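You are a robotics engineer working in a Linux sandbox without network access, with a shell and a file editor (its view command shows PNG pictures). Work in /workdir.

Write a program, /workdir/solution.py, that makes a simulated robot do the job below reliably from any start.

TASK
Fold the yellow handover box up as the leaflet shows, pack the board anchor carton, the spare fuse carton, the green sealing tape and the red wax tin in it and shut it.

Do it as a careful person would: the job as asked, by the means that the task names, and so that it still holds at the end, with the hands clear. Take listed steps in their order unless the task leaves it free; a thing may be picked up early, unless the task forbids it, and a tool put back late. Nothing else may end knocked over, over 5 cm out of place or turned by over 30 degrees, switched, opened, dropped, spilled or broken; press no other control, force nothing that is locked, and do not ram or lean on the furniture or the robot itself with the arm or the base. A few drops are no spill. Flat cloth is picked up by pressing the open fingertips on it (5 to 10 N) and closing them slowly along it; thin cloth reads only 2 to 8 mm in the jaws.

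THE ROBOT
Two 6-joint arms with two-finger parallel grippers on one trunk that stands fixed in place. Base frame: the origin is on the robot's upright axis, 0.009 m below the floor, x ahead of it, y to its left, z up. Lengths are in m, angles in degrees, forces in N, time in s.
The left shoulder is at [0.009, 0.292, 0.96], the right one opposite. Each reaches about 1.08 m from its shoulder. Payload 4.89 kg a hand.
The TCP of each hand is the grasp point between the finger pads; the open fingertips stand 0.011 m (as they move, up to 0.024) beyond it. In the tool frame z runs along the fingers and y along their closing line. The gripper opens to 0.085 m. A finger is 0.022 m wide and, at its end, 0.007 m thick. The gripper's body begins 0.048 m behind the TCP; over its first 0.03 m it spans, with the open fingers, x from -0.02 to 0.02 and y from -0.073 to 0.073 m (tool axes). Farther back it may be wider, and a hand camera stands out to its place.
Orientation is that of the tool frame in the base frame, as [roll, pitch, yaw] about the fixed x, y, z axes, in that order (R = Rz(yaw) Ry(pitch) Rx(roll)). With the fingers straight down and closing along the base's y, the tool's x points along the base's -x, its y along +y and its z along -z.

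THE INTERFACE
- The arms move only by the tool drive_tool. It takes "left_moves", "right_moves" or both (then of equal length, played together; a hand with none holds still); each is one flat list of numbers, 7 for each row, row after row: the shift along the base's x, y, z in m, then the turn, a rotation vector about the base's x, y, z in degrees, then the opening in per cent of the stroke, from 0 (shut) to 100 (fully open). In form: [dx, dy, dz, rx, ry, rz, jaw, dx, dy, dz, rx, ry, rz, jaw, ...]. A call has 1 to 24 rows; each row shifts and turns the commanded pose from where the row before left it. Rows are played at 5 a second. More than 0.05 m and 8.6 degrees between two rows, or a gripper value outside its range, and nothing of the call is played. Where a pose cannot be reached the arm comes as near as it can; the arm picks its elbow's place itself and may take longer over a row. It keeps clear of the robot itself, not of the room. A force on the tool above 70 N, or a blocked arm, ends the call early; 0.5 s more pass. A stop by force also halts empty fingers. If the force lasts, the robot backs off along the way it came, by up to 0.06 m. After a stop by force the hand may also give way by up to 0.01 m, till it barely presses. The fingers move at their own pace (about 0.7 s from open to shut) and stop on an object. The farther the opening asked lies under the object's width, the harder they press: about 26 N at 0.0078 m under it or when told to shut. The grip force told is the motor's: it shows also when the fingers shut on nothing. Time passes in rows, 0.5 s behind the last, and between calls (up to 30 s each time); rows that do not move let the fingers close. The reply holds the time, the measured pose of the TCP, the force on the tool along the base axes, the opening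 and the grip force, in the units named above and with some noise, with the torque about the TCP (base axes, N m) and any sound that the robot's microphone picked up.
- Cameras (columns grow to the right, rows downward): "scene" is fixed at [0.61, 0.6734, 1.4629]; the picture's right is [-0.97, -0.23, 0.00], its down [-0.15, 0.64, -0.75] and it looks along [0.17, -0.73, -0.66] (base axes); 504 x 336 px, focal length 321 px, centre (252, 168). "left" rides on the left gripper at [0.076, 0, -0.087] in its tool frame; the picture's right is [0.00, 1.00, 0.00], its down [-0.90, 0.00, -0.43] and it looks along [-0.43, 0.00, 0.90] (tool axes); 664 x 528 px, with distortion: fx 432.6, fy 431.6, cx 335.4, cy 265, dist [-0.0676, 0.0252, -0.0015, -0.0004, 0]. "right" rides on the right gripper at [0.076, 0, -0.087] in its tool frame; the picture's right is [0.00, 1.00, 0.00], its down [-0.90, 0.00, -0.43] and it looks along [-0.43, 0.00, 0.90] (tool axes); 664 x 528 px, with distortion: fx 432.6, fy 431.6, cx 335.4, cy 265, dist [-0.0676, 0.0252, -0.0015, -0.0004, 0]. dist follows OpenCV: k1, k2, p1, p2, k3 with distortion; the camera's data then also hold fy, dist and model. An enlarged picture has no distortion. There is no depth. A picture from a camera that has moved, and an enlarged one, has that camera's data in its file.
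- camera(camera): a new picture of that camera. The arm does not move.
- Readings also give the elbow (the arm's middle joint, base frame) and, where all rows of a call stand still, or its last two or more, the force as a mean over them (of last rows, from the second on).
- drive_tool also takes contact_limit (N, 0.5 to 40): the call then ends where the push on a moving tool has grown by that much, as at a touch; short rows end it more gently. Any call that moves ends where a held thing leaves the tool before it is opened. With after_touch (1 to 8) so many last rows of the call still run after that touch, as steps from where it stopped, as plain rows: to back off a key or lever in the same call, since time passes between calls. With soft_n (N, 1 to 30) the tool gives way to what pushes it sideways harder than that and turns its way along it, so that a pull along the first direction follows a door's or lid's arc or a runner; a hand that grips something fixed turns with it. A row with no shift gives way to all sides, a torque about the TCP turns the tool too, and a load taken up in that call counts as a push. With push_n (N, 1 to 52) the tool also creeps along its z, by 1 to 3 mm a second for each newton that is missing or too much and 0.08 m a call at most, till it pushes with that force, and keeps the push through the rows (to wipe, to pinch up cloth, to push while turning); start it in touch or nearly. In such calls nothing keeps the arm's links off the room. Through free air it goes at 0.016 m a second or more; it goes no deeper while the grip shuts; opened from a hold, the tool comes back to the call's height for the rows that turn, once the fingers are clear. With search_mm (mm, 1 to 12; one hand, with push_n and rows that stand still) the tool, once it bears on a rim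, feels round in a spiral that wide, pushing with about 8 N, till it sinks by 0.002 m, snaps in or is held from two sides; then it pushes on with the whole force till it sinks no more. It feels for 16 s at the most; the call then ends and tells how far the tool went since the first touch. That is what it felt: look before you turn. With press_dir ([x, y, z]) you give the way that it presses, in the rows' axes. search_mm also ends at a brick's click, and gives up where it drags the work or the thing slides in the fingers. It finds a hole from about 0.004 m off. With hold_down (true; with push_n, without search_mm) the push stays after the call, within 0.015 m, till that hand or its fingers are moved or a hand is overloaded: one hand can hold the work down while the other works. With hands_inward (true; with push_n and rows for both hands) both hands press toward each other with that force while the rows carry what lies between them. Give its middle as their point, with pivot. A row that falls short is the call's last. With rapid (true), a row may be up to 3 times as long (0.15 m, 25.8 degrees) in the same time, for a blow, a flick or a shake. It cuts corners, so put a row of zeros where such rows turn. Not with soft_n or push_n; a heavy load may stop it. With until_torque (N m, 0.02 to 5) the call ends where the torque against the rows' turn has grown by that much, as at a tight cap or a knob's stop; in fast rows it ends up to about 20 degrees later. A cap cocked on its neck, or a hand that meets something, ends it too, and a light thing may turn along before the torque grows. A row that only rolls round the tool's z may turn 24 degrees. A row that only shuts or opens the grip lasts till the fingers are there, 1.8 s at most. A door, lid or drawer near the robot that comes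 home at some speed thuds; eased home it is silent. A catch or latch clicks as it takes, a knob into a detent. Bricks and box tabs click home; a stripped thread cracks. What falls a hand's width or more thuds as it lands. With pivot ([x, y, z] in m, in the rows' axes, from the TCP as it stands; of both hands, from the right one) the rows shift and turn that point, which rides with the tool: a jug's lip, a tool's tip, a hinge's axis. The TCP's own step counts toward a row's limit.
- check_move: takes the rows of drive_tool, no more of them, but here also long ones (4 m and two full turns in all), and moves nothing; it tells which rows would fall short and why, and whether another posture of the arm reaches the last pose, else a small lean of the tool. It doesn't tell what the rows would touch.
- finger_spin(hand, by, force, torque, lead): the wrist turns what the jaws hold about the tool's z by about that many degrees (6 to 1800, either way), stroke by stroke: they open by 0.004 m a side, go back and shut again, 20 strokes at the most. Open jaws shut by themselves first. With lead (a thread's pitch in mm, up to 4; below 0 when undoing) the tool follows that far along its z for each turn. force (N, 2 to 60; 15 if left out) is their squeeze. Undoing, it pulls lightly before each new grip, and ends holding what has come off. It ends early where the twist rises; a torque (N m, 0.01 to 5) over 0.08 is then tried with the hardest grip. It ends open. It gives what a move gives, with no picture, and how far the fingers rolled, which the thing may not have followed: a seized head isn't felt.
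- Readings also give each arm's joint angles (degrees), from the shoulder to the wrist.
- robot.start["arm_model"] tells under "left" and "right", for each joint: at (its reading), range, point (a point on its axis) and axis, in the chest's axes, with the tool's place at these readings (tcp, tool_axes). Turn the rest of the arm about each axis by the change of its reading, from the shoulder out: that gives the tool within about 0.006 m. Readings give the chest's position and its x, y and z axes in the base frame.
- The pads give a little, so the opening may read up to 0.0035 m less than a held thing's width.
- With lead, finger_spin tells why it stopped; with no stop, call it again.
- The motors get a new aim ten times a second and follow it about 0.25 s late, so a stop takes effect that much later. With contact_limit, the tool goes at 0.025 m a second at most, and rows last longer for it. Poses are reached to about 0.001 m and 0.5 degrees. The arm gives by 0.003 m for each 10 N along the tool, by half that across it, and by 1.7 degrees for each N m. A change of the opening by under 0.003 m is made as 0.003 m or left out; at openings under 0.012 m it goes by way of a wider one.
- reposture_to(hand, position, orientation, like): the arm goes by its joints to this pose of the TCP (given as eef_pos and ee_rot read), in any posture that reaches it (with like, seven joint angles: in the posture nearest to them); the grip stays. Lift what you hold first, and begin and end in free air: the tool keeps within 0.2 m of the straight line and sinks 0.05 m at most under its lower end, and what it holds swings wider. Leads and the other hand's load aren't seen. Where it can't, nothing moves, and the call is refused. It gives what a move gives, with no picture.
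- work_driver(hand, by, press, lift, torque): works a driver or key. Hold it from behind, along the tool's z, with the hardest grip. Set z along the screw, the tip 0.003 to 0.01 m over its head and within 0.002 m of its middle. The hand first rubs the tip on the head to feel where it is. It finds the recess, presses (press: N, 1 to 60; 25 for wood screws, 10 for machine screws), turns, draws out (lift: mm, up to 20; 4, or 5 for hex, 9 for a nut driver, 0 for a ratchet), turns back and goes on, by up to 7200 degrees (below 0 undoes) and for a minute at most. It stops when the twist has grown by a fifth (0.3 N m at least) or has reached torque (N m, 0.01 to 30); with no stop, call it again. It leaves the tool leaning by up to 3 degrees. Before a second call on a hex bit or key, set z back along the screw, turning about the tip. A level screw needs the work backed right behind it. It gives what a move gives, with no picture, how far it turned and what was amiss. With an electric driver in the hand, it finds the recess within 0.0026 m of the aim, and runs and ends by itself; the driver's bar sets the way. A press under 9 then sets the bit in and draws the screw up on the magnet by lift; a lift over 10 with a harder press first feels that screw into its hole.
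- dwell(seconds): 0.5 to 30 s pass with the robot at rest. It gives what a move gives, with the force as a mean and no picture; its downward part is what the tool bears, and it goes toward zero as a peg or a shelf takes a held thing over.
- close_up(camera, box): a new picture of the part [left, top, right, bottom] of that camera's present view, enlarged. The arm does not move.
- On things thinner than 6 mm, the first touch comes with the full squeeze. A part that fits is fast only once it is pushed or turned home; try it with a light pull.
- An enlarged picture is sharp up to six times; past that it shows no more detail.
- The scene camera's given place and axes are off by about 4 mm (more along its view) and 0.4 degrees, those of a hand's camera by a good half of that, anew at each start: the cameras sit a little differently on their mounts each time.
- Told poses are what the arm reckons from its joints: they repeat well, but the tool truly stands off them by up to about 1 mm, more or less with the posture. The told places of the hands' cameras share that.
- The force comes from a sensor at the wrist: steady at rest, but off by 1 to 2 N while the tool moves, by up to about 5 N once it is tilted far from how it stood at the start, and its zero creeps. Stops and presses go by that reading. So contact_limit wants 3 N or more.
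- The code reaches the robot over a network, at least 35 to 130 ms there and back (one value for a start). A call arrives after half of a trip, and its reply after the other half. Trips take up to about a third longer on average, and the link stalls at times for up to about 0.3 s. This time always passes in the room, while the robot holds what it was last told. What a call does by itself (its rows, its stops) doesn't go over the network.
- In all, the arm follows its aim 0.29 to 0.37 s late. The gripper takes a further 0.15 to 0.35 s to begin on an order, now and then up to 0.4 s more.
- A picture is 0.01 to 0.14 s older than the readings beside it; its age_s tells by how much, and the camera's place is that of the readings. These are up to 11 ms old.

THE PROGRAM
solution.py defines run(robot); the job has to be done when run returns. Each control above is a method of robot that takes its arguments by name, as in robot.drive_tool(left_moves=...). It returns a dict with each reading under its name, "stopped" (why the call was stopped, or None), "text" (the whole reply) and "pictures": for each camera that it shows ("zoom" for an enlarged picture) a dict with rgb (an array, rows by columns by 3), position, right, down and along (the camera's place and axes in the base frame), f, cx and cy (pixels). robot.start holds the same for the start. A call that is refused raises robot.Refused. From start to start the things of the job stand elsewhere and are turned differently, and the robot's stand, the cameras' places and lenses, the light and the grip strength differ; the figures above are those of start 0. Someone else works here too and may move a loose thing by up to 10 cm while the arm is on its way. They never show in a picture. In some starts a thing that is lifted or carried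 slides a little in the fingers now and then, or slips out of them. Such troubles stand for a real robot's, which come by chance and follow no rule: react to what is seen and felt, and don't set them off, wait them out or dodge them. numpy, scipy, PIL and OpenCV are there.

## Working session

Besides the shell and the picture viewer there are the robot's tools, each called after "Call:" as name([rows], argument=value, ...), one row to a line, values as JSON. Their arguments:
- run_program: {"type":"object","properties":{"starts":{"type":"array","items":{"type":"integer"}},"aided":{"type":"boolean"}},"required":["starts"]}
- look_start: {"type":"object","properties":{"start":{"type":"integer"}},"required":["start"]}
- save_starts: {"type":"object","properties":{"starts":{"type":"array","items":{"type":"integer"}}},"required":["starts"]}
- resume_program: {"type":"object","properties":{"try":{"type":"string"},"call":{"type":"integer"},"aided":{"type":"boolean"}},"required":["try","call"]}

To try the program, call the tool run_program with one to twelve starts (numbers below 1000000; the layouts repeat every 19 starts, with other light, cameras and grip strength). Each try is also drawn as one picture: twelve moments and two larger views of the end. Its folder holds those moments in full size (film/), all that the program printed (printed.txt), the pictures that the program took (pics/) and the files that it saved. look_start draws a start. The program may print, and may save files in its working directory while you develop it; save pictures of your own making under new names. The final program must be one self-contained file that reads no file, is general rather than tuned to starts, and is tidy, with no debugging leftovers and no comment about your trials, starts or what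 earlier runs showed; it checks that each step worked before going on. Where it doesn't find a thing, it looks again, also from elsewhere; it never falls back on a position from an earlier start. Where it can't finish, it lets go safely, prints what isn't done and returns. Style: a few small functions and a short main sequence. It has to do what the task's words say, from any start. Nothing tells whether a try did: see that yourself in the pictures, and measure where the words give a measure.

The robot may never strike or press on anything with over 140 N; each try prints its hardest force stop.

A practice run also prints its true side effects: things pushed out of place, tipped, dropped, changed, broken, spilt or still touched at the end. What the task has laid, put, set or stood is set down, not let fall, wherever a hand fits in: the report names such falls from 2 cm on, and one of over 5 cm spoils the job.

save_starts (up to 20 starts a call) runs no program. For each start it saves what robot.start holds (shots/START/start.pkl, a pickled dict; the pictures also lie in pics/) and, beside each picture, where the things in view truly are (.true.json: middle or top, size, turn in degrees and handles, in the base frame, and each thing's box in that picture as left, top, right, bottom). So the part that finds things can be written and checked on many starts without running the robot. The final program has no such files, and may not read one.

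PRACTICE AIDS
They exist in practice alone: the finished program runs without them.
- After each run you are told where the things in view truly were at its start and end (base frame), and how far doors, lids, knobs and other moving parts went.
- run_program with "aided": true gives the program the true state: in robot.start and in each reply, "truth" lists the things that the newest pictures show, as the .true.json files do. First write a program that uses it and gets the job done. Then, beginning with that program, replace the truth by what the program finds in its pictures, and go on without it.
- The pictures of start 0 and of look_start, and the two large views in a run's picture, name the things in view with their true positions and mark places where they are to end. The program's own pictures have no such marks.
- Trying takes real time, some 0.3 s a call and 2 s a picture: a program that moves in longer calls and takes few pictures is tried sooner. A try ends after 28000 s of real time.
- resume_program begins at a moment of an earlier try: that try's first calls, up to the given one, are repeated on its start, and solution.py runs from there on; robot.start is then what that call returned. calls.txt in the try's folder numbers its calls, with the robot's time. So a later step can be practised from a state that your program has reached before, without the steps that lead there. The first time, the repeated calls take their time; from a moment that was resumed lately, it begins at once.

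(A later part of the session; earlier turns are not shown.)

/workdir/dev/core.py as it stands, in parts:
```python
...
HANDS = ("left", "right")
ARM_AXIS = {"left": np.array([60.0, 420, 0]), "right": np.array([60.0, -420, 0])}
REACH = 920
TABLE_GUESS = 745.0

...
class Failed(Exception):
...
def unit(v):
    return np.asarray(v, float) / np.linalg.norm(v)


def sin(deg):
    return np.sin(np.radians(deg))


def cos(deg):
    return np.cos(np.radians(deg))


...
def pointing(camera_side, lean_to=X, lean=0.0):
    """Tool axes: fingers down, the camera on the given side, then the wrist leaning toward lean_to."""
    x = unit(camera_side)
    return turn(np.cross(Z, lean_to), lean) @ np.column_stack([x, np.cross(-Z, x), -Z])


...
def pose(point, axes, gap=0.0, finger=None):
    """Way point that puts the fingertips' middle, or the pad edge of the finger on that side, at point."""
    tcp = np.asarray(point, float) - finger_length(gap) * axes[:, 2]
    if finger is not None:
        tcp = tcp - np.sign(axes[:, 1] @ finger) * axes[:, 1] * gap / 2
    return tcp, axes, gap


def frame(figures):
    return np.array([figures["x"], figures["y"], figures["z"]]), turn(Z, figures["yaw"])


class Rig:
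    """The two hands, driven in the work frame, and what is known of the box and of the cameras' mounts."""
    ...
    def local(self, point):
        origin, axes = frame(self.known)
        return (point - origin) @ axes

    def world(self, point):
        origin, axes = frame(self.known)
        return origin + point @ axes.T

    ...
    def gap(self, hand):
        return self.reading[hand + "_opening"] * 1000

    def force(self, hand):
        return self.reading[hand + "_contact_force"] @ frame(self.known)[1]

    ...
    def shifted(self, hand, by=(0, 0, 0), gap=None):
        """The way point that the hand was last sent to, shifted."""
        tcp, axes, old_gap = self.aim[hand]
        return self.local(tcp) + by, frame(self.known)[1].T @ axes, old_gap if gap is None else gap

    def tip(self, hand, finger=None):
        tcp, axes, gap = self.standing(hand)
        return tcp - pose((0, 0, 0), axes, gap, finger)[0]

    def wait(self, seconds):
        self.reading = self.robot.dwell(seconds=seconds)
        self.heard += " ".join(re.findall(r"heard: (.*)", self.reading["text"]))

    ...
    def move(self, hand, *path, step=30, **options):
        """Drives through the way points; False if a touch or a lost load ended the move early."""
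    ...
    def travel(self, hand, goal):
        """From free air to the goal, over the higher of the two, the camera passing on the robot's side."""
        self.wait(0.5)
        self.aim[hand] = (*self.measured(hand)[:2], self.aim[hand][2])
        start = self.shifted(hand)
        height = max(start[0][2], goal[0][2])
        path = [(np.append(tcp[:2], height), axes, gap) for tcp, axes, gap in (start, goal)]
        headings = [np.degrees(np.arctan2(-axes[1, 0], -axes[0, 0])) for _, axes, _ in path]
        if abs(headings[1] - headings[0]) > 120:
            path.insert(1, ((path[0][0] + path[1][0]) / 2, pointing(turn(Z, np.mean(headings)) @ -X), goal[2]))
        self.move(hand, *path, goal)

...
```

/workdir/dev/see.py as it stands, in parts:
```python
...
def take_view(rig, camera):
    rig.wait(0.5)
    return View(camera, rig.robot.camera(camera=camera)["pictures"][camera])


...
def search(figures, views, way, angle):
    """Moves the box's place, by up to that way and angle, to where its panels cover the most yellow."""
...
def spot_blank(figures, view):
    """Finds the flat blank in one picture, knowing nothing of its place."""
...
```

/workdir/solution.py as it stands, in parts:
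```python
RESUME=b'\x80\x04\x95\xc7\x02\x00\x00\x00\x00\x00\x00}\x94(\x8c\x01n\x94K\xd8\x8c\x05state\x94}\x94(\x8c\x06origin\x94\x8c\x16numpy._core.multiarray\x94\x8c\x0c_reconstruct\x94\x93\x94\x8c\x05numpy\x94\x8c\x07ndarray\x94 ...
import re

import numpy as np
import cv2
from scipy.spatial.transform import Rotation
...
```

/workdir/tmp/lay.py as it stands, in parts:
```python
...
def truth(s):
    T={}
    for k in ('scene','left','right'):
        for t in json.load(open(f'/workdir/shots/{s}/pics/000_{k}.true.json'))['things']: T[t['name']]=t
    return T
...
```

```bash
cd /workdir && grep -h "hold_down(rig,'right'" runs/01[0-9]_start7/solution.py runs/02[01]_start7/solution.py | sort | uniq -c | cut -c1-200; cut -c1-130 runs/027_start7/log.txt | sed -n '1,48p'
```

```text
      1     hold_down(rig,'right',(0,-185),pointing(-X,-Y,30),25); snap(rig); true_frame(rig)
      4     hold_down(rig,'right',(0,-50),-Y)
125 snap | 1,-0,1 y0.0 t0 lbe=82 lfe=81 ls=87 rbe=81 rfe=81 rs=88
126 R -0.3,-170.2,9.3 g85.2 F -0.6,-0.1,0.8 | 0,-0,1 y0.0 t0  
127 R 0.5,-170.8,4.2 g85.2 F 0.7,-0.8,3.2 | 0,-0,1 y0.0 t0  
128 R 0.2,-165.2,3.6 g85.6 F -0.9,-14.3,2.3 | 0,-0,1 y0.0 t0  
129 R 0.3,-165.2,3.7 g85.6 F -1.5,-11.3,1.7 | 0,-0,1 y0.0 t0  
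130 R 0.3,-164.7,11.0 g85.6 F -1.5,-10.9,-0.2 | 0,-0,1 y0.0 t0 fw=1 iw=3 wt=3 
131 R 0.3,-162.8,22.9 g85.6 F -1.0,-9.0,1.4 | 0,-0,1 y0.0 t0 fw=4 iw=6 wt=6 
132 R 0.1,-158.5,36.0 g85.6 F -0.7,-8.0,1.4 | 0,-0,1 y0.0 t0 fw=7 iw=10 wt=11 
133 R 0.2,-153.2,47.6 g85.6 F -0.7,-6.7,1.4 | 0,-0,1 y0.0 t0 fw=12 iw=12 wt=13 
134 R 0.2,-146.9,58.9 g85.6 F -0.8,-5.8,1.6 | 0,-0,1 y0.0 t0 fw=17 iw=13 wt=14 
135 R -0.1,-138.5,69.4 g85.2 F 0.1,-4.8,1.9 | 0,-0,1 y0.0 t0 fw=21 iw=14 wt=19 
136 R -0.4,-128.0,78.0 g85.2 F -0.2,-0.1,-0.4 | 0,-0,1 y0.0 t0 fw=4 iw=-1 wt=3 
137 R -0.3,-169.9,9.9 g85.2 F 0.3,0.5,0.7 | 0,-0,1 y0.0 t0  
138 R 0.0,-170.5,4.1 g85.6 F -2.0,0.6,3.1 | 0,-0,1 y0.0 t0  
139 R 0.2,-164.2,3.7 g85.6 F -3.6,-12.8,2.5 | 0,-0,1 y0.0 t0  
140 R 0.2,-164.2,3.8 g85.6 F -1.9,-11.3,1.4 | 0,-0,1 y0.0 t0  
141 R 0.3,-163.5,11.3 g85.6 F -2.0,-11.2,1.1 | 0,-0,1 y0.0 t0 fw=5 iw=1 wt=6 
142 R 0.2,-160.3,23.1 g85.6 F -0.7,-9.0,1.2 | 0,-0,1 y0.0 t0 fw=8 iw=4 wt=10 
143 R 0.1,-155.7,35.3 g85.6 F -0.8,-7.6,2.2 | 0,-0,1 y0.0 t0 fw=11 iw=8 wt=13 
144 R 0.1,-150.2,46.2 g85.6 F -1.5,-6.9,1.6 | 0,-0,1 y0.0 t0 fw=15 iw=10 wt=15 
145 R 0.2,-143.4,56.8 g85.6 F -0.8,-5.7,1.4 | 0,-0,1 y0.0 t0 fw=20 iw=11 wt=17 
146 R 0.2,-134.6,66.4 g85.6 F 0.1,-4.7,1.8 | 0,-0,1 y0.0 t0 fw=25 iw=13 wt=20 
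147 R 0.0,-125.6,75.0 g85.2 F -1.5,-3.9,2.5 | 0,-0,1 y0.0 t0 fw=31 wt=22 
148 wait | 0,-0,1 y0.0 t0 
149 R 0.5,-137.8,88.2 g85.2 F -0.4,0.1,0.3 | 0,-0,1 y0.0 t0 fw=11 iw=0 rs=87 wt=8 
150 R 0.1,-178.5,19.9 g55.2 F -0.6,-0.4,1.4 | 0,-0,1 y0.0 t0  
151 snap | 0,-0,1 y0.0 t0 
152 R 0.2,-122.0,85.1 g55.6 F -0.0,-2.3,0.4 | 0,-0,1 y0.0 t0 fw=48 iw=6 lfe=83 ls=85 rfe=83 rs=85 wt=16 
153 R 0.7,-146.5,73.9 g2.8 F -1.7,-3.3,1.8 | 0,-0,1 y0.0 t0 fw=50 iw=3 ls=84 rs=84 wt=12 
154 R 0.4,-151.1,36.6 g2.8 F -2.2,-2.7,2.8 | 0,-0,1 y0.0 t0 fw=4 iw=68 lfe=81 rfe=81 wt=28 
155 wait | 0,-0,1 y0.0 t0 iw=70 wt=26
156 R 0.6,-113.8,84.8 g2.8 F 2.9,-4.5,0.2 | 0,-0,1 y0.0 t0 fw=67 iw=24 lfe=86 rfe=86 wt=9 
157 wait | 0,-0,1 y0.0 t0 fw=68
158 R 0.0,-146.4,65.2 g30.0 F -0.3,0.5,0.2 | 0,-0,1 y0.0 t0 fw=35 iw=38 lfe=81 rfe=81 wt=12 
159 R -0.5,-146.7,105.9 g30.0 F -0.0,0.3,-1.2 | 0,-0,1 y0.0 t0  
== checkpoint creased 159
160 R 0.2,-192.2,57.9 g51.6 F -1.9,-0.4,2.8 | 0,-0,1 y0.0 t0  
161 snap | 0,-0,1 y0.0 t0 
162 R 0.3,-167.7,57.7 g51.6 F -1.7,-1.0,3.3 | 0,-0,1 y0.0 t0 fw=37 iw=41 wt=13 
163 R 0.2,-142.1,67.9 g51.6 F -1.2,-2.0,2.3 | 0,-0,1 y0.0 t0 fw=53 lfe=83 rfe=83 rs=84 wt=13 
164 R -0.4,-111.3,69.3 g51.6 F -1.5,-2.4,2.9 | 0,-0,1 y0.0 t0 fw=67 iw=49 lfe=86 rfe=86 wt=17 
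165 R -0.2,-80.7,60.4 g52.0 F -2.0,-2.9,5.1 | 0,-0,1 y0.0 t0 fw=88 iw=50 lfe=89 rfe=89 
== checkpoint over 165
166 R -0.4,-78.2,53.2 g46.4 F -0.5,-0.4,4.2 | 0,-0,1 y0.0 t0 fw=90 iw=63 lfe=91 rfe=91 wt=22 
167 R 0.1,-78.5,45.3 g40.8 F -0.7,0.3,4.6 | 0,-0,1 y0.0 t0 iw=78 lfe=92 rfe=92 wt=28 
168 R 0.1,-81.6,37.4 g33.6 F 0.2,-0.7,4.9 | 0,-0,1 y0.0 t0 iw=99 
169 R 0.1,-85.1,34.7 g28.4 F -3.6,-1.1,13.8 | 0,-0,1 y0.0 t0 fw=89 iw=111 lfe=90 rfe=90 wt=26 
170 R 0.4,-87.8,31.9 g22.0 F -2.5,0.6,17.9 | 0,-0,1 y0.0 t0 iw=117 ls=86 rs=86 wt=32 
```

```bash
cd /workdir && f=$(grep -l "hold_down(rig,'right',(0,-50),-Y)" runs/*/solution.py | tail -1); echo $f; grep -A8 "^def hold_down" $f; cut -c1-130 $(dirname $f)/log.txt | sed -n '8,26p'
```

```text
runs/015_start7/solution.py
def hold_down(rig, hand, point, lean_to, lean=40, force=38):
    """Presses the shut fingers on the card at point."""
    axes = pointing(-np.asarray(lean_to), lean_to, lean)
    spot = np.array([*point, CARD + 11 * sin(lean)])
    rig.move(hand, pose(spot + 90 * Z, axes), pose(spot + 6 * Z, axes))
    free = rig.force(hand)
    if rig.move(hand, pose(spot - 8 * Z, axes), step=2, contact_limit=4):
        raise Failed("the card is not under the holding hand")
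    for share in (0.4, 0.8, 1, 1, 1):
10 R -0.4,-50.3,9.4 g0 F 0.1,0.4,40.6 | -0,0,1 y0.0 t0  
11 L -118.1,59.4,8.3 g85 F -0.5,0.1,0.7 | -0,0,1 y0.0 t0  
holder [1.73648178e-02 9.84807753e-02 4.06000000e+01]
12 L -117.0,59.3,4.2 g85 F 0.1,-0.3,2.4 | -0,0,1 y0.0 t0  stopped in row 5 (left hand): touch
holder [-2.29978747  0.20242926  5.3       ]
13 R 0.1,-49.4,14.9 g0 F -1.8,-0.1,2.7 | -0,0,1 y0.0 t0  
14 R -0.2,-49.4,9.9 g0 F -1.2,-0.3,3.6 | -0,0,1 y0.0 t0  stopped in row 6 (right hand): touch
15 R -0.3,-49.4,9.6 g0 F -5.0,-1.2,16.1 | -0,0,1 y0.0 t0  
16 R -0.1,-49.8,9.4 g0 F -8.4,-2.7,30.8 | -0,0,1 y0.0 t0  
17 R -0.1,-49.8,9.4 g0 F -4.2,0.5,38.9 | -0,0,1 y0.0 t0  
18 R -0.1,-49.8,9.4 g0 F -4.4,0.3,41.1 | -0,0,1 y0.0 t0  
19 R -0.2,-49.8,9.3 g0 F -1.8,0.0,40.6 | -0,0,1 y0.0 t0  
20 L -109.3,45.3,9.5 g85 F -0.0,-0.1,1.0 | -0,0,1 y0.0 t0  
21 L -108.5,44.8,4.2 g86 F -0.1,-0.2,4.1 | -0,0,1 y0.0 t0  
22 L -101.9,45.1,4.5 g85 F -0.3,-0.0,1.5 | -0,0,1 y0.0 t0  
23 L -100.7,45.1,4.1 g85 F -5.6,0.9,2.4 | -0,0,1 y0.0 t0  
24 L -100.4,45.0,3.9 g86 F -10.5,1.9,1.4 | -0,0,1 y0.0 t0  
25 L -100.1,45.1,10.2 g86 F -9.7,1.1,-0.9 | 1,-0,1 y0.0 t0 ls=7 
26 L -97.6,45.6,17.9 g86 F -10.5,2.8,-1.6 | 1,-0,1 y-1.0 t0 ls=15 
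```

```bash
cd /workdir && cat > dev/plan.py <<'E'
# ---------------------------------------------------------------- finding the box and making room

def spare_reach(rig, hand, way_point):
    """How much farther the arm could stretch at this way point."""
    tcp, axes, _ = way_point
    wrist = rig.world(tcp - 242 * axes[:, 2]) - SHOULDER[hand]
    fingers = frame(rig.known)[1] @ axes[:, 2]
    way = np.maximum(np.linalg.norm(wrist[..., :2], axis=-1), 150)
    tilt = np.arctan2(wrist[..., :2] @ fingers[:2] / way, -fingers[2])
    return 812 - np.hypot(np.sqrt(way ** 2 - 134 ** 2) - 100 * np.cos(tilt), wrist[..., 2] - 100 * np.sin(tilt))


def toward_shoulder(rig, hand, point):
    return unit((rig.local(SHOULDER[hand]) - point) * (1, 1, 0))


def hover(rig, hand, tcp, axes):
    """Takes the open hand to a place in the air, or as near to it as the arm reaches."""
    tcp = np.array(tcp, float)
    while spare_reach(rig, hand, (tcp, axes, 85)) < 20:
        tcp += 5 * toward_shoulder(rig, hand, tcp)
    rig.travel(hand, (tcp, axes, 85))


def stand_by(rig, hand, back=0):
    if hand == "right":
        hover(rig, hand, (-70 - back, -210 - back, 240 + back), pointing(-X, -Y, 15))
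    elif rig.known.get("back", 0) > 15:
        hover(rig, hand, (-100 - back, 380 + back, 330), pointing(-X, Y, 20))
    else:
        hover(rig, hand, (-70 - back, 260 + back, 240 + back), pointing(-X, Y, 15))


def fit_box(rig, views):
    """Follows the box and the creases made so far; False if the pictures show something else."""
    spreads = {"x": 10, "y": 10, "yaw": 3, **{name: 4 for name in PANELS if rig.known.get(name)}}
    for way in (0, 140):
        figures = dict(rig.known)
        search(figures, views, way, way / 4)
        if fit(figures, box_shape, views, spreads) > 0.8:
            rig.known = figures
            return True
    return False


def look(rig):
    for back in (0, 70):
        for hand in HANDS:
            stand_by(rig, hand, back)
        if fit_box(rig, [take_view(rig, hand) for hand in HANDS]):
            return
    raise Failed("the box does not look as it should")


def view_blank(rig):
    """Looks at the blank from all round, which gives its place and also how the hands' cameras sit."""
    views = []
    for hand in HANDS:
        stand_by(rig, hand)
    for hand, middle in (("left", 130), ("right", -70)):
        for side in (-1, 1):
            hover(rig, hand, (-60, middle + 70 * side, 260), pointing(side * Y))
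            views.append(take_view(rig, hand))
        stand_by(rig, hand)
        views.append(take_view(rig, hand))
    mounts = {(hand, i): 2 if i < 3 else 0.25 for hand in HANDS for i in range(6)}
    if fit(rig.known, box_shape, views, {"x": 15, "y": 15, "z": 15, "yaw": 3, **mounts}) > 0.85:
        return views

E
python3 - <<'E'
import re
p='/workdir/dev/core.py'; s=open(p).read()
s=s.replace('''ARM_AXIS = {"left": np.array([60.0, 420, 0]), "right": np.array([60.0, -420, 0])}
REACH = 920
''','''SHOULDER = {"left": np.array([60.0, 420, 960]), "right": np.array([60.0, -420, 960])}
''')
s=s.replace('''        height = max(start[0][2], goal[0][2])
        path = [(np.append(tcp[:2], height), axes, gap) for tcp, axes, gap in (start, goal)]''','''        height = min(max(start[0][2], goal[0][2]), 125)
        path = [(np.append(tcp[:2], max(tcp[2], height)), axes, gap) for tcp, axes, gap in (start, goal)]''')
s=s.replace("From free air to the goal, over the higher of the two, the camera passing on the robot's side.","From free air to the goal, first up and last down, the camera passing on the robot's side.")
open(p,'w').write(s)
E
cat > dev/dbg.py <<'E'
# ---- development aids ----
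import builtins, pickle, os, traceback
def log(*a):
    with open('log.txt','a') as f: builtins.print(*a,file=f)
def print(*a): log(*a); builtins.print(*a)
def _f(v,n=0): return ','.join('%.*f'%(n,x) for x in v)
_AB={'near':'l','far':'r','front':'f','back':'b'}
def _abbr(k):
    return {'front':'fw','back':'bw','flap':'lf','near wing':'llw','far wing':'rlw'}.get(k) or ''.join(_AB.get(w,w[0]) for w in k.split())
class Spy:
    def __init__(s,robot):
        s._r=robot; s.start=robot.start; s.Refused=robot.Refused; s.n=0; s.truth={}; s.fresh=set(); s.rig=None; s.note(robot.start)
    def note(s,r):
        if r.get('truth'):
            s.fresh=set()
            for t in r['truth']:
                k=t['name'].replace('yellow handover box','').strip() or 'box'; s.truth[k]=t; s.fresh.add(k)
    def true_pose(s):
        b=s.truth['box']; A=[];B=[]
        for k,q in (('left side',(-91.5,0)),('right side',(91.5,0)),('back wall',(0,96.5)),('front wall',(0,-96.5))):
            if k in s.fresh: A.append(q);B.append(np.array(s.truth[k]['pivot'][:2])*1000)
        A=np.array(A+[(0,0)])@(1,1j);B=np.array(B+[np.array(b['centre'][:2])*1000])@(1,1j)
        yaw=np.degrees(np.angle(((B-B.mean())*np.conj(A-A.mean())).sum())) if len(A)>3 else b['yaw']
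        c=(B-A*np.exp(1j*np.radians(yaw))).mean()
        return np.array([c.real,c.imag,(sum(b['foot_top_z'])+b['centre'][2])*1000/3-1.4]),yaw
    def ang(s):
        g=s.rig
        if 'box' not in s.truth or g is None: return ''
        c,yaw=s.true_pose()
        return '| %s y%.1f t%d '%(_f(g.local(c),1),yaw-g.known['yaw'],s.truth['box']['tilt'])+s.changed()
    def changed(s):
        old=s.__dict__.setdefault('old',{}); out=[]
        for k,t in sorted(s.truth.items()):
            if 'now' in t and k in s.fresh and abs(t['now']-old.get(k,0))>0.7: old[k]=t['now']; out.append(''.join(w[0] for w in k.split())+'=%.0f'%t['now'])
        return ' '.join(out)
    def __getattr__(s,name):
        fn=getattr(s._r,name)
        def call(**kw):
            r=fn(**kw); s.n+=1; s.note(r); g=s.rig
            if g is None: return r
            extra=[l for l in r['text'].split('\n') if l and not l.startswith(('left_','right_','chest','time_s','left joints','right joints'))]
            extra=' | '.join(extra).replace('the force on the tool changed by as much as was asked; the commanded pose now lies on the row\'s line, as far along as the tool got','touch')[:260]
            if name=='drive_tool':
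                g.reading=r
                for h in ('left','right'):
                    if h+'_moves' in kw: log(s.n,h[0].upper(),_f(g.tip(h),1),'g%.1f'%g.gap(h),'F',_f(g.force(h),1),s.ang(),extra and '!! '+extra)
            if name=='dwell':
                c=s.changed()
                if c or extra: log(s.n,'wait',c,extra and '!! '+extra)
            if name=='camera':
                pickle.dump(dict(camera=kw['camera'],picture=r['pictures'][kw['camera']],known=dict(g.known),truth={k:s.truth[k] for k in s.fresh},pose=s.true_pose() if 'box' in s.truth else None),open('v%03d.pkl'%s.n,'wb'))
            return r
        return call
_fit=fit
def fit(figures,shape,views,spreads):
    q=_fit(figures,shape,views,spreads); s=SPY[0]
    if shape is box_shape:
        e=''
        if 'box' in s.truth: c,yaw=s.true_pose(); e='err %s y%.1f'%(_f((frame(figures)[0]-c)@frame(figures)[1],1),figures['yaw']-yaw)
        T={''.join(w[0] for w in k.split()):t['now'] for k,t in s.truth.items() if 'now' in t}
        log(s.n,'FIT %.2f'%q,_f(frame(figures)[0],1),'%.1f'%figures['yaw'],e,' '.join('%s=%.0f'%(_abbr(k),figures[k])+('/%.0f'%T[_abbr(k)] if _abbr(k) in T else '') for k in PANELS if figures.get(k)))
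    return q
SPY=[]
def snap(rig,c=(0,0,30),r=170):
    s=rig.robot
    cam=SC[0] if SC else s._r.camera(camera='scene')['pictures']['scene']
    if not SC: s.n+=1
    SC[:]=[cam]
    d=rig.world(np.array(c,float))/1000-cam['position']; z=d@cam['along']; u=cam['cx']+cam['f']*(d@cam['right'])/z; v=cam['cy']+cam['f']*(d@cam['down'])/z; w=cam['f']*r/1000/z
    s.close_up(camera='scene',box=[int(max(0,u-w)),int(max(0,v-w/1.5)),int(min(504,u+w)),int(min(336,v+w/1.5))]); log(s.n,'snap',s.ang())
SC=[]
def checkpoint(rig,name):
    pickle.dump(dict(n=rig.robot.n,name=name,at=rig.reading['left_eef_pos'],state={k:v for k,v in rig.__dict__.items() if k not in('robot','reading')}),open('cp_%s.pkl'%name,'wb')); log('== checkpoint',name,rig.robot.n,'t=%.0f'%rig.reading['time_s'])
def begin(robot):
    spy=Spy(robot); SPY[:]=[spy]; cp=None
    if RESUME:
        cp=min(map(pickle.loads,RESUME),key=lambda c:np.linalg.norm(np.subtract(c['at'],robot.start['left_eef_pos']))); spy.n=cp['n']
    rig=Rig(spy); spy.rig=rig
    if cp: rig.__dict__.update(cp['state'])
    return rig,cp and cp['name']
def dev_run(robot,steps):
    rig,done=begin(robot); names=[f.__name__ for f in steps]
    for f in steps[names.index(done)+1 if done in names else 0:]:
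        try: f(rig)
        except Exception as e:
            print('FAILED',f.__name__,repr(e)); log(traceback.format_exc()[-600:]); snap(rig,(0,50,30),260); return
        rig.wait(0.5); checkpoint(rig,f.__name__)
    print('DONE')
E
cat > mk.py <<'E'
#!/usr/bin/env python3
"""mk.py [NNN[,NNN..]:checkpoint] files... -> solution.py"""
import sys,glob,pickle,py_compile
a=sys.argv[1:]; R=[]
if ':' in a[0]:
    rs,c=a.pop(0).split(':')
    for r in rs.split(','):
        d=glob.glob('/workdir/runs/%s_*'%r)[0]; b=open(d+'/cp_%s.pkl'%c,'rb').read(); R.append(b); print('resume',d.split('/')[-1],pickle.loads(b)['n'])
open('/workdir/solution.py','w').write(''.join(open('/workdir/dev/%s.py'%f).read()+'\n' for f in a)+('RESUME=%r\n'%R if 'dbg' in a else ''))
py_compile.compile('/workdir/solution.py',doraise=True)
E
cat > dev/y1.py <<'E'
def survey(rig):
    assert spot_blank(rig.known, take_view(rig,'scene'))
    assert view_blank(rig)
    log({k:round(v,2) for k,v in rig.known.items()})
    hover(rig,'right',(-60,-380,260),pointing(-X)); take_view(rig,'right')
def slide(rig):
    A=pointing(-X); h='left'
    rig.travel(h,pose((0,0,15),A,70)); rig.move(h,pose((0,0,-5),A,70),step=2,contact_limit=4)
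    rig.move(h,rig.shifted(h,-5*Z),step=3)
    rig.move(h,rig.shifted(h,(-15,15,0)),step=6); rig.move(h,rig.shifted(h,(-15,25,0)),step=6)
    rig.move(h,rig.shifted(h,8*Z),step=3); rig.move(h,rig.shifted(h,100*Z))
    look(rig)
def run(robot): dev_run(robot,[survey,slide])
E
./mk.py core see plan dbg y1
```

```text
(no output)
```

Call:
run_program(starts=[0,2,5,12,14,15], aided=true)

```text
start 0: the program ran to its end; ended at 86 s after 55 calls; force stops 0; side effects: none; picture: runs/036_start0/film.png
truly, at the start (base frame, m): yellow handover box middle [0.763, -0.014, 0.755], turned -22.0 degrees; board anchor carton middle [0.739, -0.327, 0.776], turned 46.0 degrees; yellow handover box inside top [0.764, -0.012, 0.757], turned -22.0 degrees; spare fuse carton middle [0.739, -0.459, 0.776], turned 52.0 degrees; green sealing tape middle [0.804, -0.383, 0.775], turned 49.0 degrees; red wax tin middle [0.674, -0.403, 0.776], turned 49.0 degrees; yellow handover box left side middle [0.654, 0.031, 0.755], turned to 0.0 degrees (shut 90.0, open 0.0); yellow handover box left back ear middle [0.7, 0.144, 0.755], turned to 0.0 degrees (shut 90.0, open 0.0); yellow handover box left front ear middle [0.608, -0.082, 0.755], turned to -0.0 degrees (shut 90.0, open 0.0); spares board middle [0.739, -0.393, 0.76], turned 49.0 degrees; yellow handover box back wall middle [0.81, 0.1, 0.755], turned to -0.0 degrees (shut 90.0, open 0.0); yellow handover box front wall middle [0.716, -0.128, 0.755], turned to -0.0 degrees (shut 90.0, open 0.0); yellow handover box left lid wing middle [0.756, 0.254, 0.755], turned to 0.0 degrees (shut 90.0, open 0.0); yellow handover box wall top middle [0.705, -0.155, 0.755], turned to -0.0 degrees (shut 90.0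, open 0.0); yellow handover box inner wall middle [0.694, -0.183, 0.755], turned to -0.0 degrees (shut 90.0, open 0.0)
truly, at the end (base frame, m): yellow handover box middle [0.752, 0.016, 0.755], turned -23.0 degrees; board anchor carton middle [0.739, -0.327, 0.776], turned 46.0 degrees; yellow handover box inside top [0.753, 0.018, 0.757], turned -23.0 degrees; spare fuse carton middle [0.739, -0.459, 0.776], turned 52.0 degrees; green sealing tape middle [0.804, -0.383, 0.775], turned 49.0 degrees; red wax tin middle [0.674, -0.403, 0.776], turned 49.0 degrees; yellow handover box left lid wing middle [0.749, 0.284, 0.755], turned to 0.0 degrees (shut 90.0, open 0.0); yellow handover box lid middle [0.847, 0.238, 0.755], turned to -0.0 degrees (shut 90.0, open 0.0); yellow handover box inner wall middle [0.68, -0.152, 0.755], turned to -0.0 degrees (shut 90.0, open 0.0); yellow handover box wall top middle [0.691, -0.125, 0.755], turned to -0.0 degrees (shut 90.0, open 0.0); yellow handover box front wall middle [0.703, -0.097, 0.755], turned to 0.0 degrees (shut 90.0, open 0.0); yellow handover box back wall middle [0.801, 0.129, 0.755], turned to 0.0 degrees (shut 90.0, open 0.0); yellow handover box left back ear middle [0.692, 0.175, 0.755], turned to 0.0 degrees (shut 90.0, open 0.0); yellow handover box lid flap middle [0.892, 0.342, 0.755], turned to 0.0 degrees (shut 90.0, open 0.0); yellow handover box left front ear middle [0.595, -0.05, 0.755], turned to 0.0 degrees (shut 90.0, open 0.0); yellow handover box right lid wing middle [0.948, 0.198, 0.755], turned to 0.0 degrees (shut 90.0, open 0.0)
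truly, parts that move: yellow handover box left side turns from 90 (shut) to 0 (open) degrees: 0 at the start, 0 to 0 on the way, 0 at the end; yellow handover box left back ear turns from 90 (shut) to 0 (open) degrees: 0 at the start, 0 to 0 on the way, 0 at the end; yellow handover box left front ear turns from 90 (shut) to 0 (open) degrees: -0 at the start, -0 to -0 on the way, 0 at the end; yellow handover box back wall turns from 90 (shut) to 0 (open) degrees: -0 at the start, -0 to -0 on the way, 0 at the end; yellow handover box front wall turns from 90 (shut) to 0 (open) degrees: -0 at the start, -0 to -0 on the way, 0 at the end; yellow handover box left lid wing turns from 90 (shut) to 0 (open) degrees: 0 at the start, 0 to 0 on the way, 0 at the end; yellow handover box wall top turns from 90 (shut) to 0 (open) degrees: -0 at the start, -0 to -0 on the way, -0 at the end; yellow handover box inner wall turns from 90 (shut) to 0 (open) degrees: -0 at the start, -0 to -0 on the way, -0 at the end
DONE

start 2: the program ran to its end; ended at 88 s after 55 calls; force stops 0; side effects: none; picture: runs/036_start2/film.png
truly, at the start (base frame, m): yellow handover box middle [0.821, 0.29, 0.738], turned 2.0 degrees; board anchor carton middle [0.907, -0.171, 0.759], turned -165.0 degrees; yellow handover box inside top [0.821, 0.292, 0.739], turned 2.0 degrees; spare fuse carton middle [0.975, -0.058, 0.758], turned -159.0 degrees; green sealing tape middle [0.88, -0.089, 0.758], turned -162.0 degrees; red wax tin middle [1.002, -0.14, 0.758], turned -162.0 degrees; yellow handover box left back ear middle [0.698, 0.407, 0.738], turned to 0.0 degrees (shut 90.0, open 0.0); yellow handover box left side middle [0.703, 0.285, 0.738], turned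 to 0.0 degrees (shut 90.0, open 0.0); yellow handover box left lid wing middle [0.703, 0.53, 0.738], turned to 0.0 degrees (shut 90.0, open 0.0); yellow handover box left front ear middle [0.708, 0.162, 0.738], turned to -0.0 degrees (shut 90.0, open 0.0); yellow handover box back wall middle [0.816, 0.413, 0.738], turned to -0.0 degrees (shut 90.0, open 0.0); yellow handover box lid middle [0.811, 0.531, 0.738], turned to 0.0 degrees (shut 90.0, open 0.0); yellow handover box front wall middle [0.826, 0.167, 0.738], turned to -0.0 degrees (shut 90.0, open 0.0); yellow handover box wall top middle [0.828, 0.137, 0.738], turned to -0.0 degrees (shut 90.0, open 0.0)
truly, at the end (base frame, m): yellow handover box middle [0.794, 0.32, 0.738], turned 1.0 degrees; board anchor carton middle [0.907, -0.171, 0.759], turned -165.0 degrees; yellow handover box inside top [0.794, 0.321, 0.739], turned 1.0 degrees; spare fuse carton middle [0.975, -0.058, 0.758], turned -159.0 degrees; green sealing tape middle [0.88, -0.089, 0.758], turned -162.0 degrees; red wax tin middle [1.002, -0.14, 0.758], turned -162.0 degrees; yellow handover box lid middle [0.789, 0.561, 0.738], turned to 0.0 degrees (shut 90.0, open 0.0); yellow handover box left lid wing middle [0.681, 0.562, 0.738], turned to 0.0 degrees (shut 90.0, open 0.0); yellow handover box inner wall middle [0.798, 0.137, 0.738], turned to -0.0 degrees (shut 90.0, open 0.0); yellow handover box wall top middle [0.797, 0.166, 0.738], turned to -0.0 degrees (shut 90.0, open 0.0); yellow handover box back wall middle [0.791, 0.443, 0.738], turned to -0.0 degrees (shut 90.0, open 0.0); yellow handover box front wall middle [0.796, 0.196, 0.738], turned to 0.0 degrees (shut 90.0, open 0.0); yellow handover box left back ear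 middle [0.673, 0.44, 0.738], turned to 0.0 degrees (shut 90.0, open 0.0); yellow handover box lid flap middle [0.787, 0.674, 0.738], turned to 0.0 degrees (shut 90.0, open 0.0); yellow handover box left front ear middle [0.678, 0.195, 0.738], turned to 0.0 degrees (shut 90.0, open 0.0); yellow handover box right lid wing middle [0.897, 0.566, 0.738], turned to 0.0 degrees (shut 90.0, open 0.0)
truly, parts that move: yellow handover box left back ear turns from 90 (shut) to 0 (open) degrees: 0 at the start, 0 to 0 on the way, 0 at the end; yellow handover box left side turns from 90 (shut) to 0 (open) degrees: 0 at the start, 0 to 0 on the way, 0 at the end; yellow handover box left lid wing turns from 90 (shut) to 0 (open) degrees: 0 at the start, 0 to 0 on the way, 0 at the end; yellow handover box left front ear turns from 90 (shut) to 0 (open) degrees: -0 at the start, -0 to -0 on the way, 0 at the end; yellow handover box back wall turns from 90 (shut) to 0 (open) degrees: -0 at the start, -0 to -0 on the way, -0 at the end; yellow handover box lid turns from 90 (shut) to 0 (open) degrees: 0 at the start, 0 to 0 on the way, 0 at the end; yellow handover box front wall turns from 90 (shut) to 0 (open) degrees: -0 at the start, -0 to -0 on the way, 0 at the end; yellow handover box wall top turns from 90 (shut) to 0 (open) degrees: -0 at the start, -0 to -0 on the way, -0 at the end
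DONE

start 5: the program ran to its end; ended at 89 s after 55 calls; force stops 0; side effects: none; picture: runs/036_start5/film.png
truly, at the start (base frame, m): yellow handover box middle [0.765, 0.382, 0.755], turned 29.0 degrees; board anchor carton middle [0.862, -0.098, 0.776], turned 8.0 degrees; yellow handover box inside top [0.764, 0.384, 0.757], turned 29.0 degrees; spare fuse carton middle [0.78, -0.201, 0.776], turned 14.0 degrees; green sealing tape middle [0.878, -0.183, 0.775], turned 11.0 degrees; red wax tin middle [0.764, -0.116, 0.776], turned 11.0 degrees; yellow handover box left side middle [0.662, 0.325, 0.755], turned to 0.0 degrees (shut 90.0, open 0.0); yellow handover box left front ear middle [0.722, 0.218, 0.755], turned to -0.0 degrees (shut 90.0, open 0.0); yellow handover box left back ear middle [0.603, 0.432, 0.755], turned to 0.0 degrees (shut 90.0, open 0.0); yellow handover box front wall middle [0.825, 0.275, 0.755], turned to -0.0 degrees (shut 90.0, open 0.0); yellow handover box wall top middle [0.84, 0.248, 0.755], turned to -0.0 degrees (shut 90.0, open 0.0); yellow handover box back wall middle [0.705, 0.49, 0.755], turned to -0.0 degrees (shut 90.0, open 0.0); yellow handover box inner wall middle [0.854, 0.223, 0.755], turned to 0.0 degrees (shut 90.0, open 0.0); spares board middle [0.821, -0.15, 0.76], turned 11.0 degrees; yellow handover box left lid wing middle [0.552, 0.544, 0.755], turned to 0.0 degrees (shut 90.0, open 0.0); yellow handover box right side middle [0.869, 0.44, 0.755], turned to 0.0 degrees (shut 90.0, open 0.0)
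truly, at the end (base frame, m): yellow handover box middle [0.727, 0.396, 0.756], turned 28.0 degrees; board anchor carton middle [0.862, -0.098, 0.776], turned 8.0 degrees; yellow handover box inside top [0.726, 0.397, 0.757], turned 28.0 degrees; green sealing tape middle [0.878, -0.183, 0.775], turned 11.0 degrees; yellow handover box lid middle [0.615, 0.609, 0.755], turned to 0.0 degrees (shut 90.0, open 0.0); yellow handover box left lid wing middle [0.518, 0.562, 0.756], turned to 0.0 degrees (shut 90.0, open 0.0); yellow handover box back wall middle [0.67, 0.505, 0.755], turned to -0.0 degrees (shut 90.0, open 0.0); yellow handover box left back ear middle [0.566, 0.449, 0.756], turned to 0.0 degrees (shut 90.0, open 0.0); yellow handover box left front ear middle [0.679, 0.232, 0.756], turned to 0.0 degrees (shut 90.0, open 0.0); yellow handover box lid flap middle [0.562, 0.71, 0.755], turned to 0.0 degrees (shut 90.0, open 0.0); yellow handover box inner wall middle [0.812, 0.234, 0.756], turned to -0.0 degrees (shut 90.0, open 0.0); yellow handover box wall top middle [0.798, 0.26, 0.756], turned to -0.0 degrees (shut 90.0, open 0.0); yellow handover box right lid wing middle [0.709, 0.663, 0.756], turned to 0.0 degrees (shut 90.0, open 0.0); yellow handover box front wall middle [0.784, 0.287, 0.756], turned to 0.0 degrees (shut 90.0, open 0.0); yellow handover box right back ear middle [0.775, 0.559, 0.756], turned to 0.0 degrees (shut 90.0, open 0.0); yellow handover box left side middle [0.622, 0.341, 0.756], turned to 0.0 degrees (shut 90.0, open 0.0)
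truly, parts that move: yellow handover box left side turns from 90 (shut) to 0 (open) degrees: 0 at the start, 0 to 0 on the way, 0 at the end; yellow handover box left front ear turns from 90 (shut) to 0 (open) degrees: -0 at the start, -0 to -0 on the way, 0 at the end; yellow handover box left back ear turns from 90 (shut) to 0 (open) degrees: 0 at the start, 0 to 0 on the way, 0 at the end; yellow handover box front wall turns from 90 (shut) to 0 (open) degrees: -0 at the start, -0 to -0 on the way, 0 at the end; yellow handover box wall top turns from 90 (shut) to 0 (open) degrees: -0 at the start, -0 to -0 on the way, -0 at the end; yellow handover box back wall turns from 90 (shut) to 0 (open) degrees: -0 at the start, -0 to -0 on the way, -0 at the end; yellow handover box inner wall turns from 90 (shut) to 0 (open) degrees: 0 at the start, 0 to 0 on the way, -0 at the end; yellow handover box left lid wing turns from 90 (shut) to 0 (open) degrees: 0 at the start, 0 to 0 on the way, 0 at the end
DONE

start 12: the program ran to its end; ended at 82 s after 55 calls; force stops 0; side effects: none; picture: runs/036_start12/film.png
truly, at the start (base frame, m): yellow handover box middle [0.778, 0.253, 0.75], turned 24.0 degrees; board anchor carton middle [0.797, -0.259, 0.771], turned -129.0 degrees; yellow handover box inside top [0.777, 0.255, 0.751], turned 24.0 degrees; spare fuse carton middle [0.787, -0.127, 0.77], turned -123.0 degrees; green sealing tape middle [0.728, -0.208, 0.77], turned -126.0 degrees; red wax tin middle [0.856, -0.178, 0.77], turned -126.0 degrees; yellow handover box left side middle [0.67, 0.205, 0.75], turned to 0.0 degrees (shut 90.0, open 0.0); yellow handover box left back ear middle [0.62, 0.317, 0.75], turned to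 0.0 degrees (shut 90.0, open 0.0); yellow handover box back wall middle [0.727, 0.366, 0.75], turned to -0.0 degrees (shut 90.0, open 0.0); spares board middle [0.792, -0.193, 0.754], turned -126.0 degrees; yellow handover box left front ear middle [0.72, 0.093, 0.75], turned to -0.0 degrees (shut 90.0, open 0.0); yellow handover box left lid wing middle [0.579, 0.432, 0.75], turned to 0.0 degrees (shut 90.0, open 0.0); yellow handover box front wall middle [0.828, 0.141, 0.75], turned to -0.0 degrees (shut 90.0, open 0.0); yellow handover box lid middle [0.679, 0.473, 0.75], turned to -0.0 degrees (shut 90.0, open 0.0); yellow handover box right side middle [0.885, 0.302, 0.75], turned to -0.0 degrees (shut 90.0, open 0.0); yellow handover box right back ear middle [0.835, 0.414, 0.75], turned to 0.0 degrees (shut 90.0, open 0.0)
truly, at the end (base frame, m): yellow handover box middle [0.741, 0.269, 0.75], turned 23.0 degrees; board anchor carton middle [0.797, -0.259, 0.771], turned -129.0 degrees; yellow handover box inside top [0.74, 0.271, 0.751], turned 23.0 degrees; spare fuse carton middle [0.787, -0.127, 0.77], turned -123.0 degrees; yellow handover box lid middle [0.647, 0.491, 0.75], turned to 0.0 degrees (shut 90.0, open 0.0); yellow handover box left lid wing middle [0.546, 0.452, 0.75], turned to -0.0 degrees (shut 90.0, open 0.0); yellow handover box inner wall middle [0.812, 0.101, 0.75], turned to -0.0 degrees (shut 90.0, open 0.0); yellow handover box wall top middle [0.801, 0.128, 0.75], turned to -0.0 degrees (shut 90.0, open 0.0); yellow handover box back wall middle [0.693, 0.383, 0.75], turned to -0.0 degrees (shut 90.0, open 0.0); yellow handover box front wall middle [0.789, 0.155, 0.75], turned to 0.0 degrees (shut 90.0, open 0.0); yellow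 handover box left back ear middle [0.585, 0.336, 0.75], turned to 0.0 degrees (shut 90.0, open 0.0); yellow handover box lid flap middle [0.603, 0.596, 0.75], turned to 0.0 degrees (shut 90.0, open 0.0); yellow handover box left front ear middle [0.68, 0.11, 0.75], turned to 0.0 degrees (shut 90.0, open 0.0); yellow handover box right lid wing middle [0.745, 0.536, 0.75], turned to 0.0 degrees (shut 90.0, open 0.0); yellow handover box right back ear middle [0.802, 0.428, 0.75], turned to 0.0 degrees (shut 90.0, open 0.0); yellow handover box right front ear middle [0.897, 0.202, 0.75], turned to 0.0 degrees (shut 90.0, open 0.0)
truly, parts that move: yellow handover box left side turns from 90 (shut) to 0 (open) degrees: 0 at the start, 0 to 0 on the way, 0 at the end; yellow handover box left back ear turns from 90 (shut) to 0 (open) degrees: 0 at the start, 0 to 0 on the way, 0 at the end; yellow handover box back wall turns from 90 (shut) to 0 (open) degrees: -0 at the start, -0 to -0 on the way, -0 at the end; yellow handover box left front ear turns from 90 (shut) to 0 (open) degrees: -0 at the start, -0 to -0 on the way, 0 at the end; yellow handover box left lid wing turns from 90 (shut) to 0 (open) degrees: 0 at the start, 0 to 0 on the way, -0 at the end; yellow handover box front wall turns from 90 (shut) to 0 (open) degrees: -0 at the start, -0 to -0 on the way, 0 at the end; yellow handover box lid turns from 90 (shut) to 0 (open) degrees: -0 at the start, -0 to -0 on the way, 0 at the end; yellow handover box right side turns from 90 (shut) to 0 (open) degrees: -0 at the start, -0 to -0 on the way, 0 at the end
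DONE

start 14: the program ran to its end; ended at 86 s after 55 calls; force stops 0; side effects: none; picture: runs/036_start14/film.png
truly, at the start (base frame, m): yellow handover box middle [0.825, -0.033, 0.746], turned 5.0 degrees; board anchor carton middle [0.886, -0.405, 0.767], turned -62.0 degrees; yellow handover box inside top [0.825, -0.031, 0.747], turned 5.0 degrees; spare fuse carton middle [0.761, -0.363, 0.766], turned -56.0 degrees; green sealing tape middle [0.812, -0.449, 0.766], turned -59.0 degrees; red wax tin middle [0.835, -0.319, 0.766], turned -59.0 degrees; yellow handover box left back ear middle [0.698, 0.08, 0.746], turned to 0.0 degrees (shut 90.0, open 0.0); yellow handover box left side middle [0.707, -0.042, 0.746], turned to 0.0 degrees (shut 90.0, open 0.0); yellow handover box left lid wing middle [0.698, 0.203, 0.746], turned to 0.0 degrees (shut 90.0, open 0.0); yellow handover box back wall middle [0.815, 0.09, 0.746], turned to -0.0 degrees (shut 90.0, open 0.0); yellow handover box left front ear middle [0.717, -0.164, 0.746], turned to -0.0 degrees (shut 90.0, open 0.0); spares board middle [0.824, -0.384, 0.75], turned -59.0 degrees; yellow handover box lid middle [0.806, 0.208, 0.746], turned to 0.0 degrees (shut 90.0, open 0.0); yellow handover box front wall middle [0.835, -0.155, 0.746], turned to -0.0 degrees (shut 90.0, open 0.0)
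truly, at the end (base frame, m): yellow handover box middle [0.796, -0.004, 0.746], turned 3.0 degrees; board anchor carton middle [0.886, -0.405, 0.767], turned -62.0 degrees; yellow handover box inside top [0.796, -0.003, 0.748], turned 3.0 degrees; spare fuse carton middle [0.761, -0.363, 0.766], turned -56.0 degrees; red wax tin middle [0.835, -0.319, 0.766], turned -59.0 degrees; yellow handover box lid middle [0.782, 0.236, 0.746], turned to -0.0 degrees (shut 90.0, open 0.0); yellow handover box left lid wing middle [0.674, 0.233, 0.746], turned to 0.0 degrees (shut 90.0, open 0.0); yellow handover box inner wall middle [0.807, -0.187, 0.746], turned to -0.0 degrees (shut 90.0, open 0.0); yellow handover box wall top middle [0.806, -0.157, 0.746], turned to -0.0 degrees (shut 90.0, open 0.0); yellow handover box back wall middle [0.789, 0.119, 0.746], turned to -0.0 degrees (shut 90.0, open 0.0); yellow handover box front wall middle [0.804, -0.127, 0.746], turned to 0.0 degrees (shut 90.0, open 0.0); yellow handover box left back ear middle [0.671, 0.111, 0.746], turned to 0.0 degrees (shut 90.0, open 0.0); yellow handover box lid flap middle [0.775, 0.35, 0.746], turned to 0.0 degrees (shut 90.0, open 0.0); spares board middle [0.824, -0.384, 0.75], turned -59.0 degrees; yellow handover box left front ear middle [0.686, -0.134, 0.746], turned to 0.0 degrees (shut 90.0, open 0.0); yellow handover box right lid wing middle [0.889, 0.246, 0.746], turned to 0.0 degrees (shut 90.0, open 0.0)
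truly, parts that move: yellow handover box left back ear turns from 90 (shut) to 0 (open) degrees: 0 at the start, 0 to 0 on the way, 0 at the end; yellow handover box left side turns from 90 (shut) to 0 (open) degrees: 0 at the start, 0 to 0 on the way, 0 at the end; yellow handover box left lid wing turns from 90 (shut) to 0 (open) degrees: 0 at the start, 0 to 0 on the way, 0 at the end; yellow handover box back wall turns from 90 (shut) to 0 (open) degrees: -0 at the start, -0 to -0 on the way, -0 at the end; yellow handover box left front ear turns from 90 (shut) to 0 (open) degrees: -0 at the start, -0 to -0 on the way, 0 at the end; yellow handover box lid turns from 90 (shut) to 0 (open) degrees: 0 at the start, 0 to 0 on the way, -0 at the end; yellow handover box front wall turns from 90 (shut) to 0 (open) degrees: -0 at the start, -0 to -0 on the way, 0 at the end; yellow handover box lid flap turns from 90 (shut) to 0 (open) degrees: 0 at the start, 0 to 0 on the way, 0 at the end
DONE

start 15: the program ran to its end; ended at 81 s after 55 calls; force stops 0; side effects: none; picture: runs/036_start15/film.png
truly, at the start (base frame, m): yellow handover box middle [0.78, 0.358, 0.752], turned 8.0 degrees; board anchor carton middle [0.92, -0.052, 0.773], turned 2.0 degrees; yellow handover box inside top [0.779, 0.36, 0.753], turned 8.0 degrees; spare fuse carton middle [0.828, -0.146, 0.772], turned 8.0 degrees; green sealing tape middle [0.927, -0.138, 0.772], turned 5.0 degrees; red wax tin middle [0.821, -0.06, 0.772], turned 5.0 degrees; yellow handover box left side middle [0.663, 0.342, 0.752], turned to 0.0 degrees (shut 90.0, open 0.0); yellow handover box left front ear middle [0.68, 0.22, 0.752], turned to -0.0 degrees (shut 90.0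, open 0.0); yellow handover box left back ear middle [0.645, 0.463, 0.752], turned to 0.0 degrees (shut 90.0, open 0.0); yellow handover box front wall middle [0.797, 0.236, 0.752], turned to -0.0 degrees (shut 90.0, open 0.0); yellow handover box back wall middle [0.762, 0.48, 0.752], turned to -0.0 degrees (shut 90.0, open 0.0); yellow handover box wall top middle [0.801, 0.207, 0.752], turned to -0.0 degrees (shut 90.0, open 0.0); yellow handover box inner wall middle [0.805, 0.178, 0.752], turned to -0.0 degrees (shut 90.0, open 0.0); yellow handover box right side middle [0.897, 0.375, 0.752], turned to 0.0 degrees (shut 90.0, open 0.0); yellow handover box left lid wing middle [0.638, 0.585, 0.752], turned to 0.0 degrees (shut 90.0, open 0.0); yellow handover box right front ear middle [0.914, 0.254, 0.752], turned to -0.0 degrees (shut 90.0, open 0.0)
truly, at the end (base frame, m): yellow handover box middle [0.749, 0.385, 0.752], turned 7.0 degrees; board anchor carton middle [0.92, -0.052, 0.773], turned 2.0 degrees; yellow handover box inside top [0.749, 0.386, 0.753], turned 7.0 degrees; spare fuse carton middle [0.828, -0.146, 0.772], turned 8.0 degrees; green sealing tape middle [0.927, -0.138, 0.772], turned 5.0 degrees; red wax tin middle [0.821, -0.06, 0.772], turned 5.0 degrees; yellow handover box lid middle [0.72, 0.624, 0.752], turned to -0.0 degrees (shut 90.0, open 0.0); yellow handover box left lid wing middle [0.612, 0.615, 0.752], turned to 0.0 degrees (shut 90.0, open 0.0); yellow handover box inner wall middle [0.771, 0.203, 0.752], turned to -0.0 degrees (shut 90.0, open 0.0); yellow handover box wall top middle [0.767, 0.233, 0.752], turned to -0.0 degrees (shut 90.0, open 0.0); yellow handover box back wall middle [0.734, 0.507, 0.752],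 turned to -0.0 degrees (shut 90.0, open 0.0); yellow handover box front wall middle [0.764, 0.262, 0.752], turned to 0.0 degrees (shut 90.0, open 0.0); yellow handover box left back ear middle [0.617, 0.492, 0.752], turned to 0.0 degrees (shut 90.0, open 0.0); yellow handover box lid flap middle [0.706, 0.737, 0.752], turned to 0.0 degrees (shut 90.0, open 0.0); yellow handover box left front ear middle [0.646, 0.249, 0.752], turned to 0.0 degrees (shut 90.0, open 0.0); yellow handover box right lid wing middle [0.827, 0.641, 0.752], turned to 0.0 degrees (shut 90.0, open 0.0)
truly, parts that move: yellow handover box left side turns from 90 (shut) to 0 (open) degrees: 0 at the start, 0 to 0 on the way, 0 at the end; yellow handover box left front ear turns from 90 (shut) to 0 (open) degrees: -0 at the start, -0 to -0 on the way, 0 at the end; yellow handover box left back ear turns from 90 (shut) to 0 (open) degrees: 0 at the start, 0 to 0 on the way, 0 at the end; yellow handover box front wall turns from 90 (shut) to 0 (open) degrees: -0 at the start, -0 to -0 on the way, 0 at the end; yellow handover box back wall turns from 90 (shut) to 0 (open) degrees: -0 at the start, -0 to -0 on the way, -0 at the end; yellow handover box wall top turns from 90 (shut) to 0 (open) degrees: -0 at the start, -0 to -0 on the way, -0 at the end; yellow handover box inner wall turns from 90 (shut) to 0 (open) degrees: -0 at the start, -0 to -0 on the way, -0 at the end; yellow handover box right side turns from 90 (shut) to 0 (open) degrees: 0 at the start, 0 to 0 on the way, 0 at the end
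DONE
```

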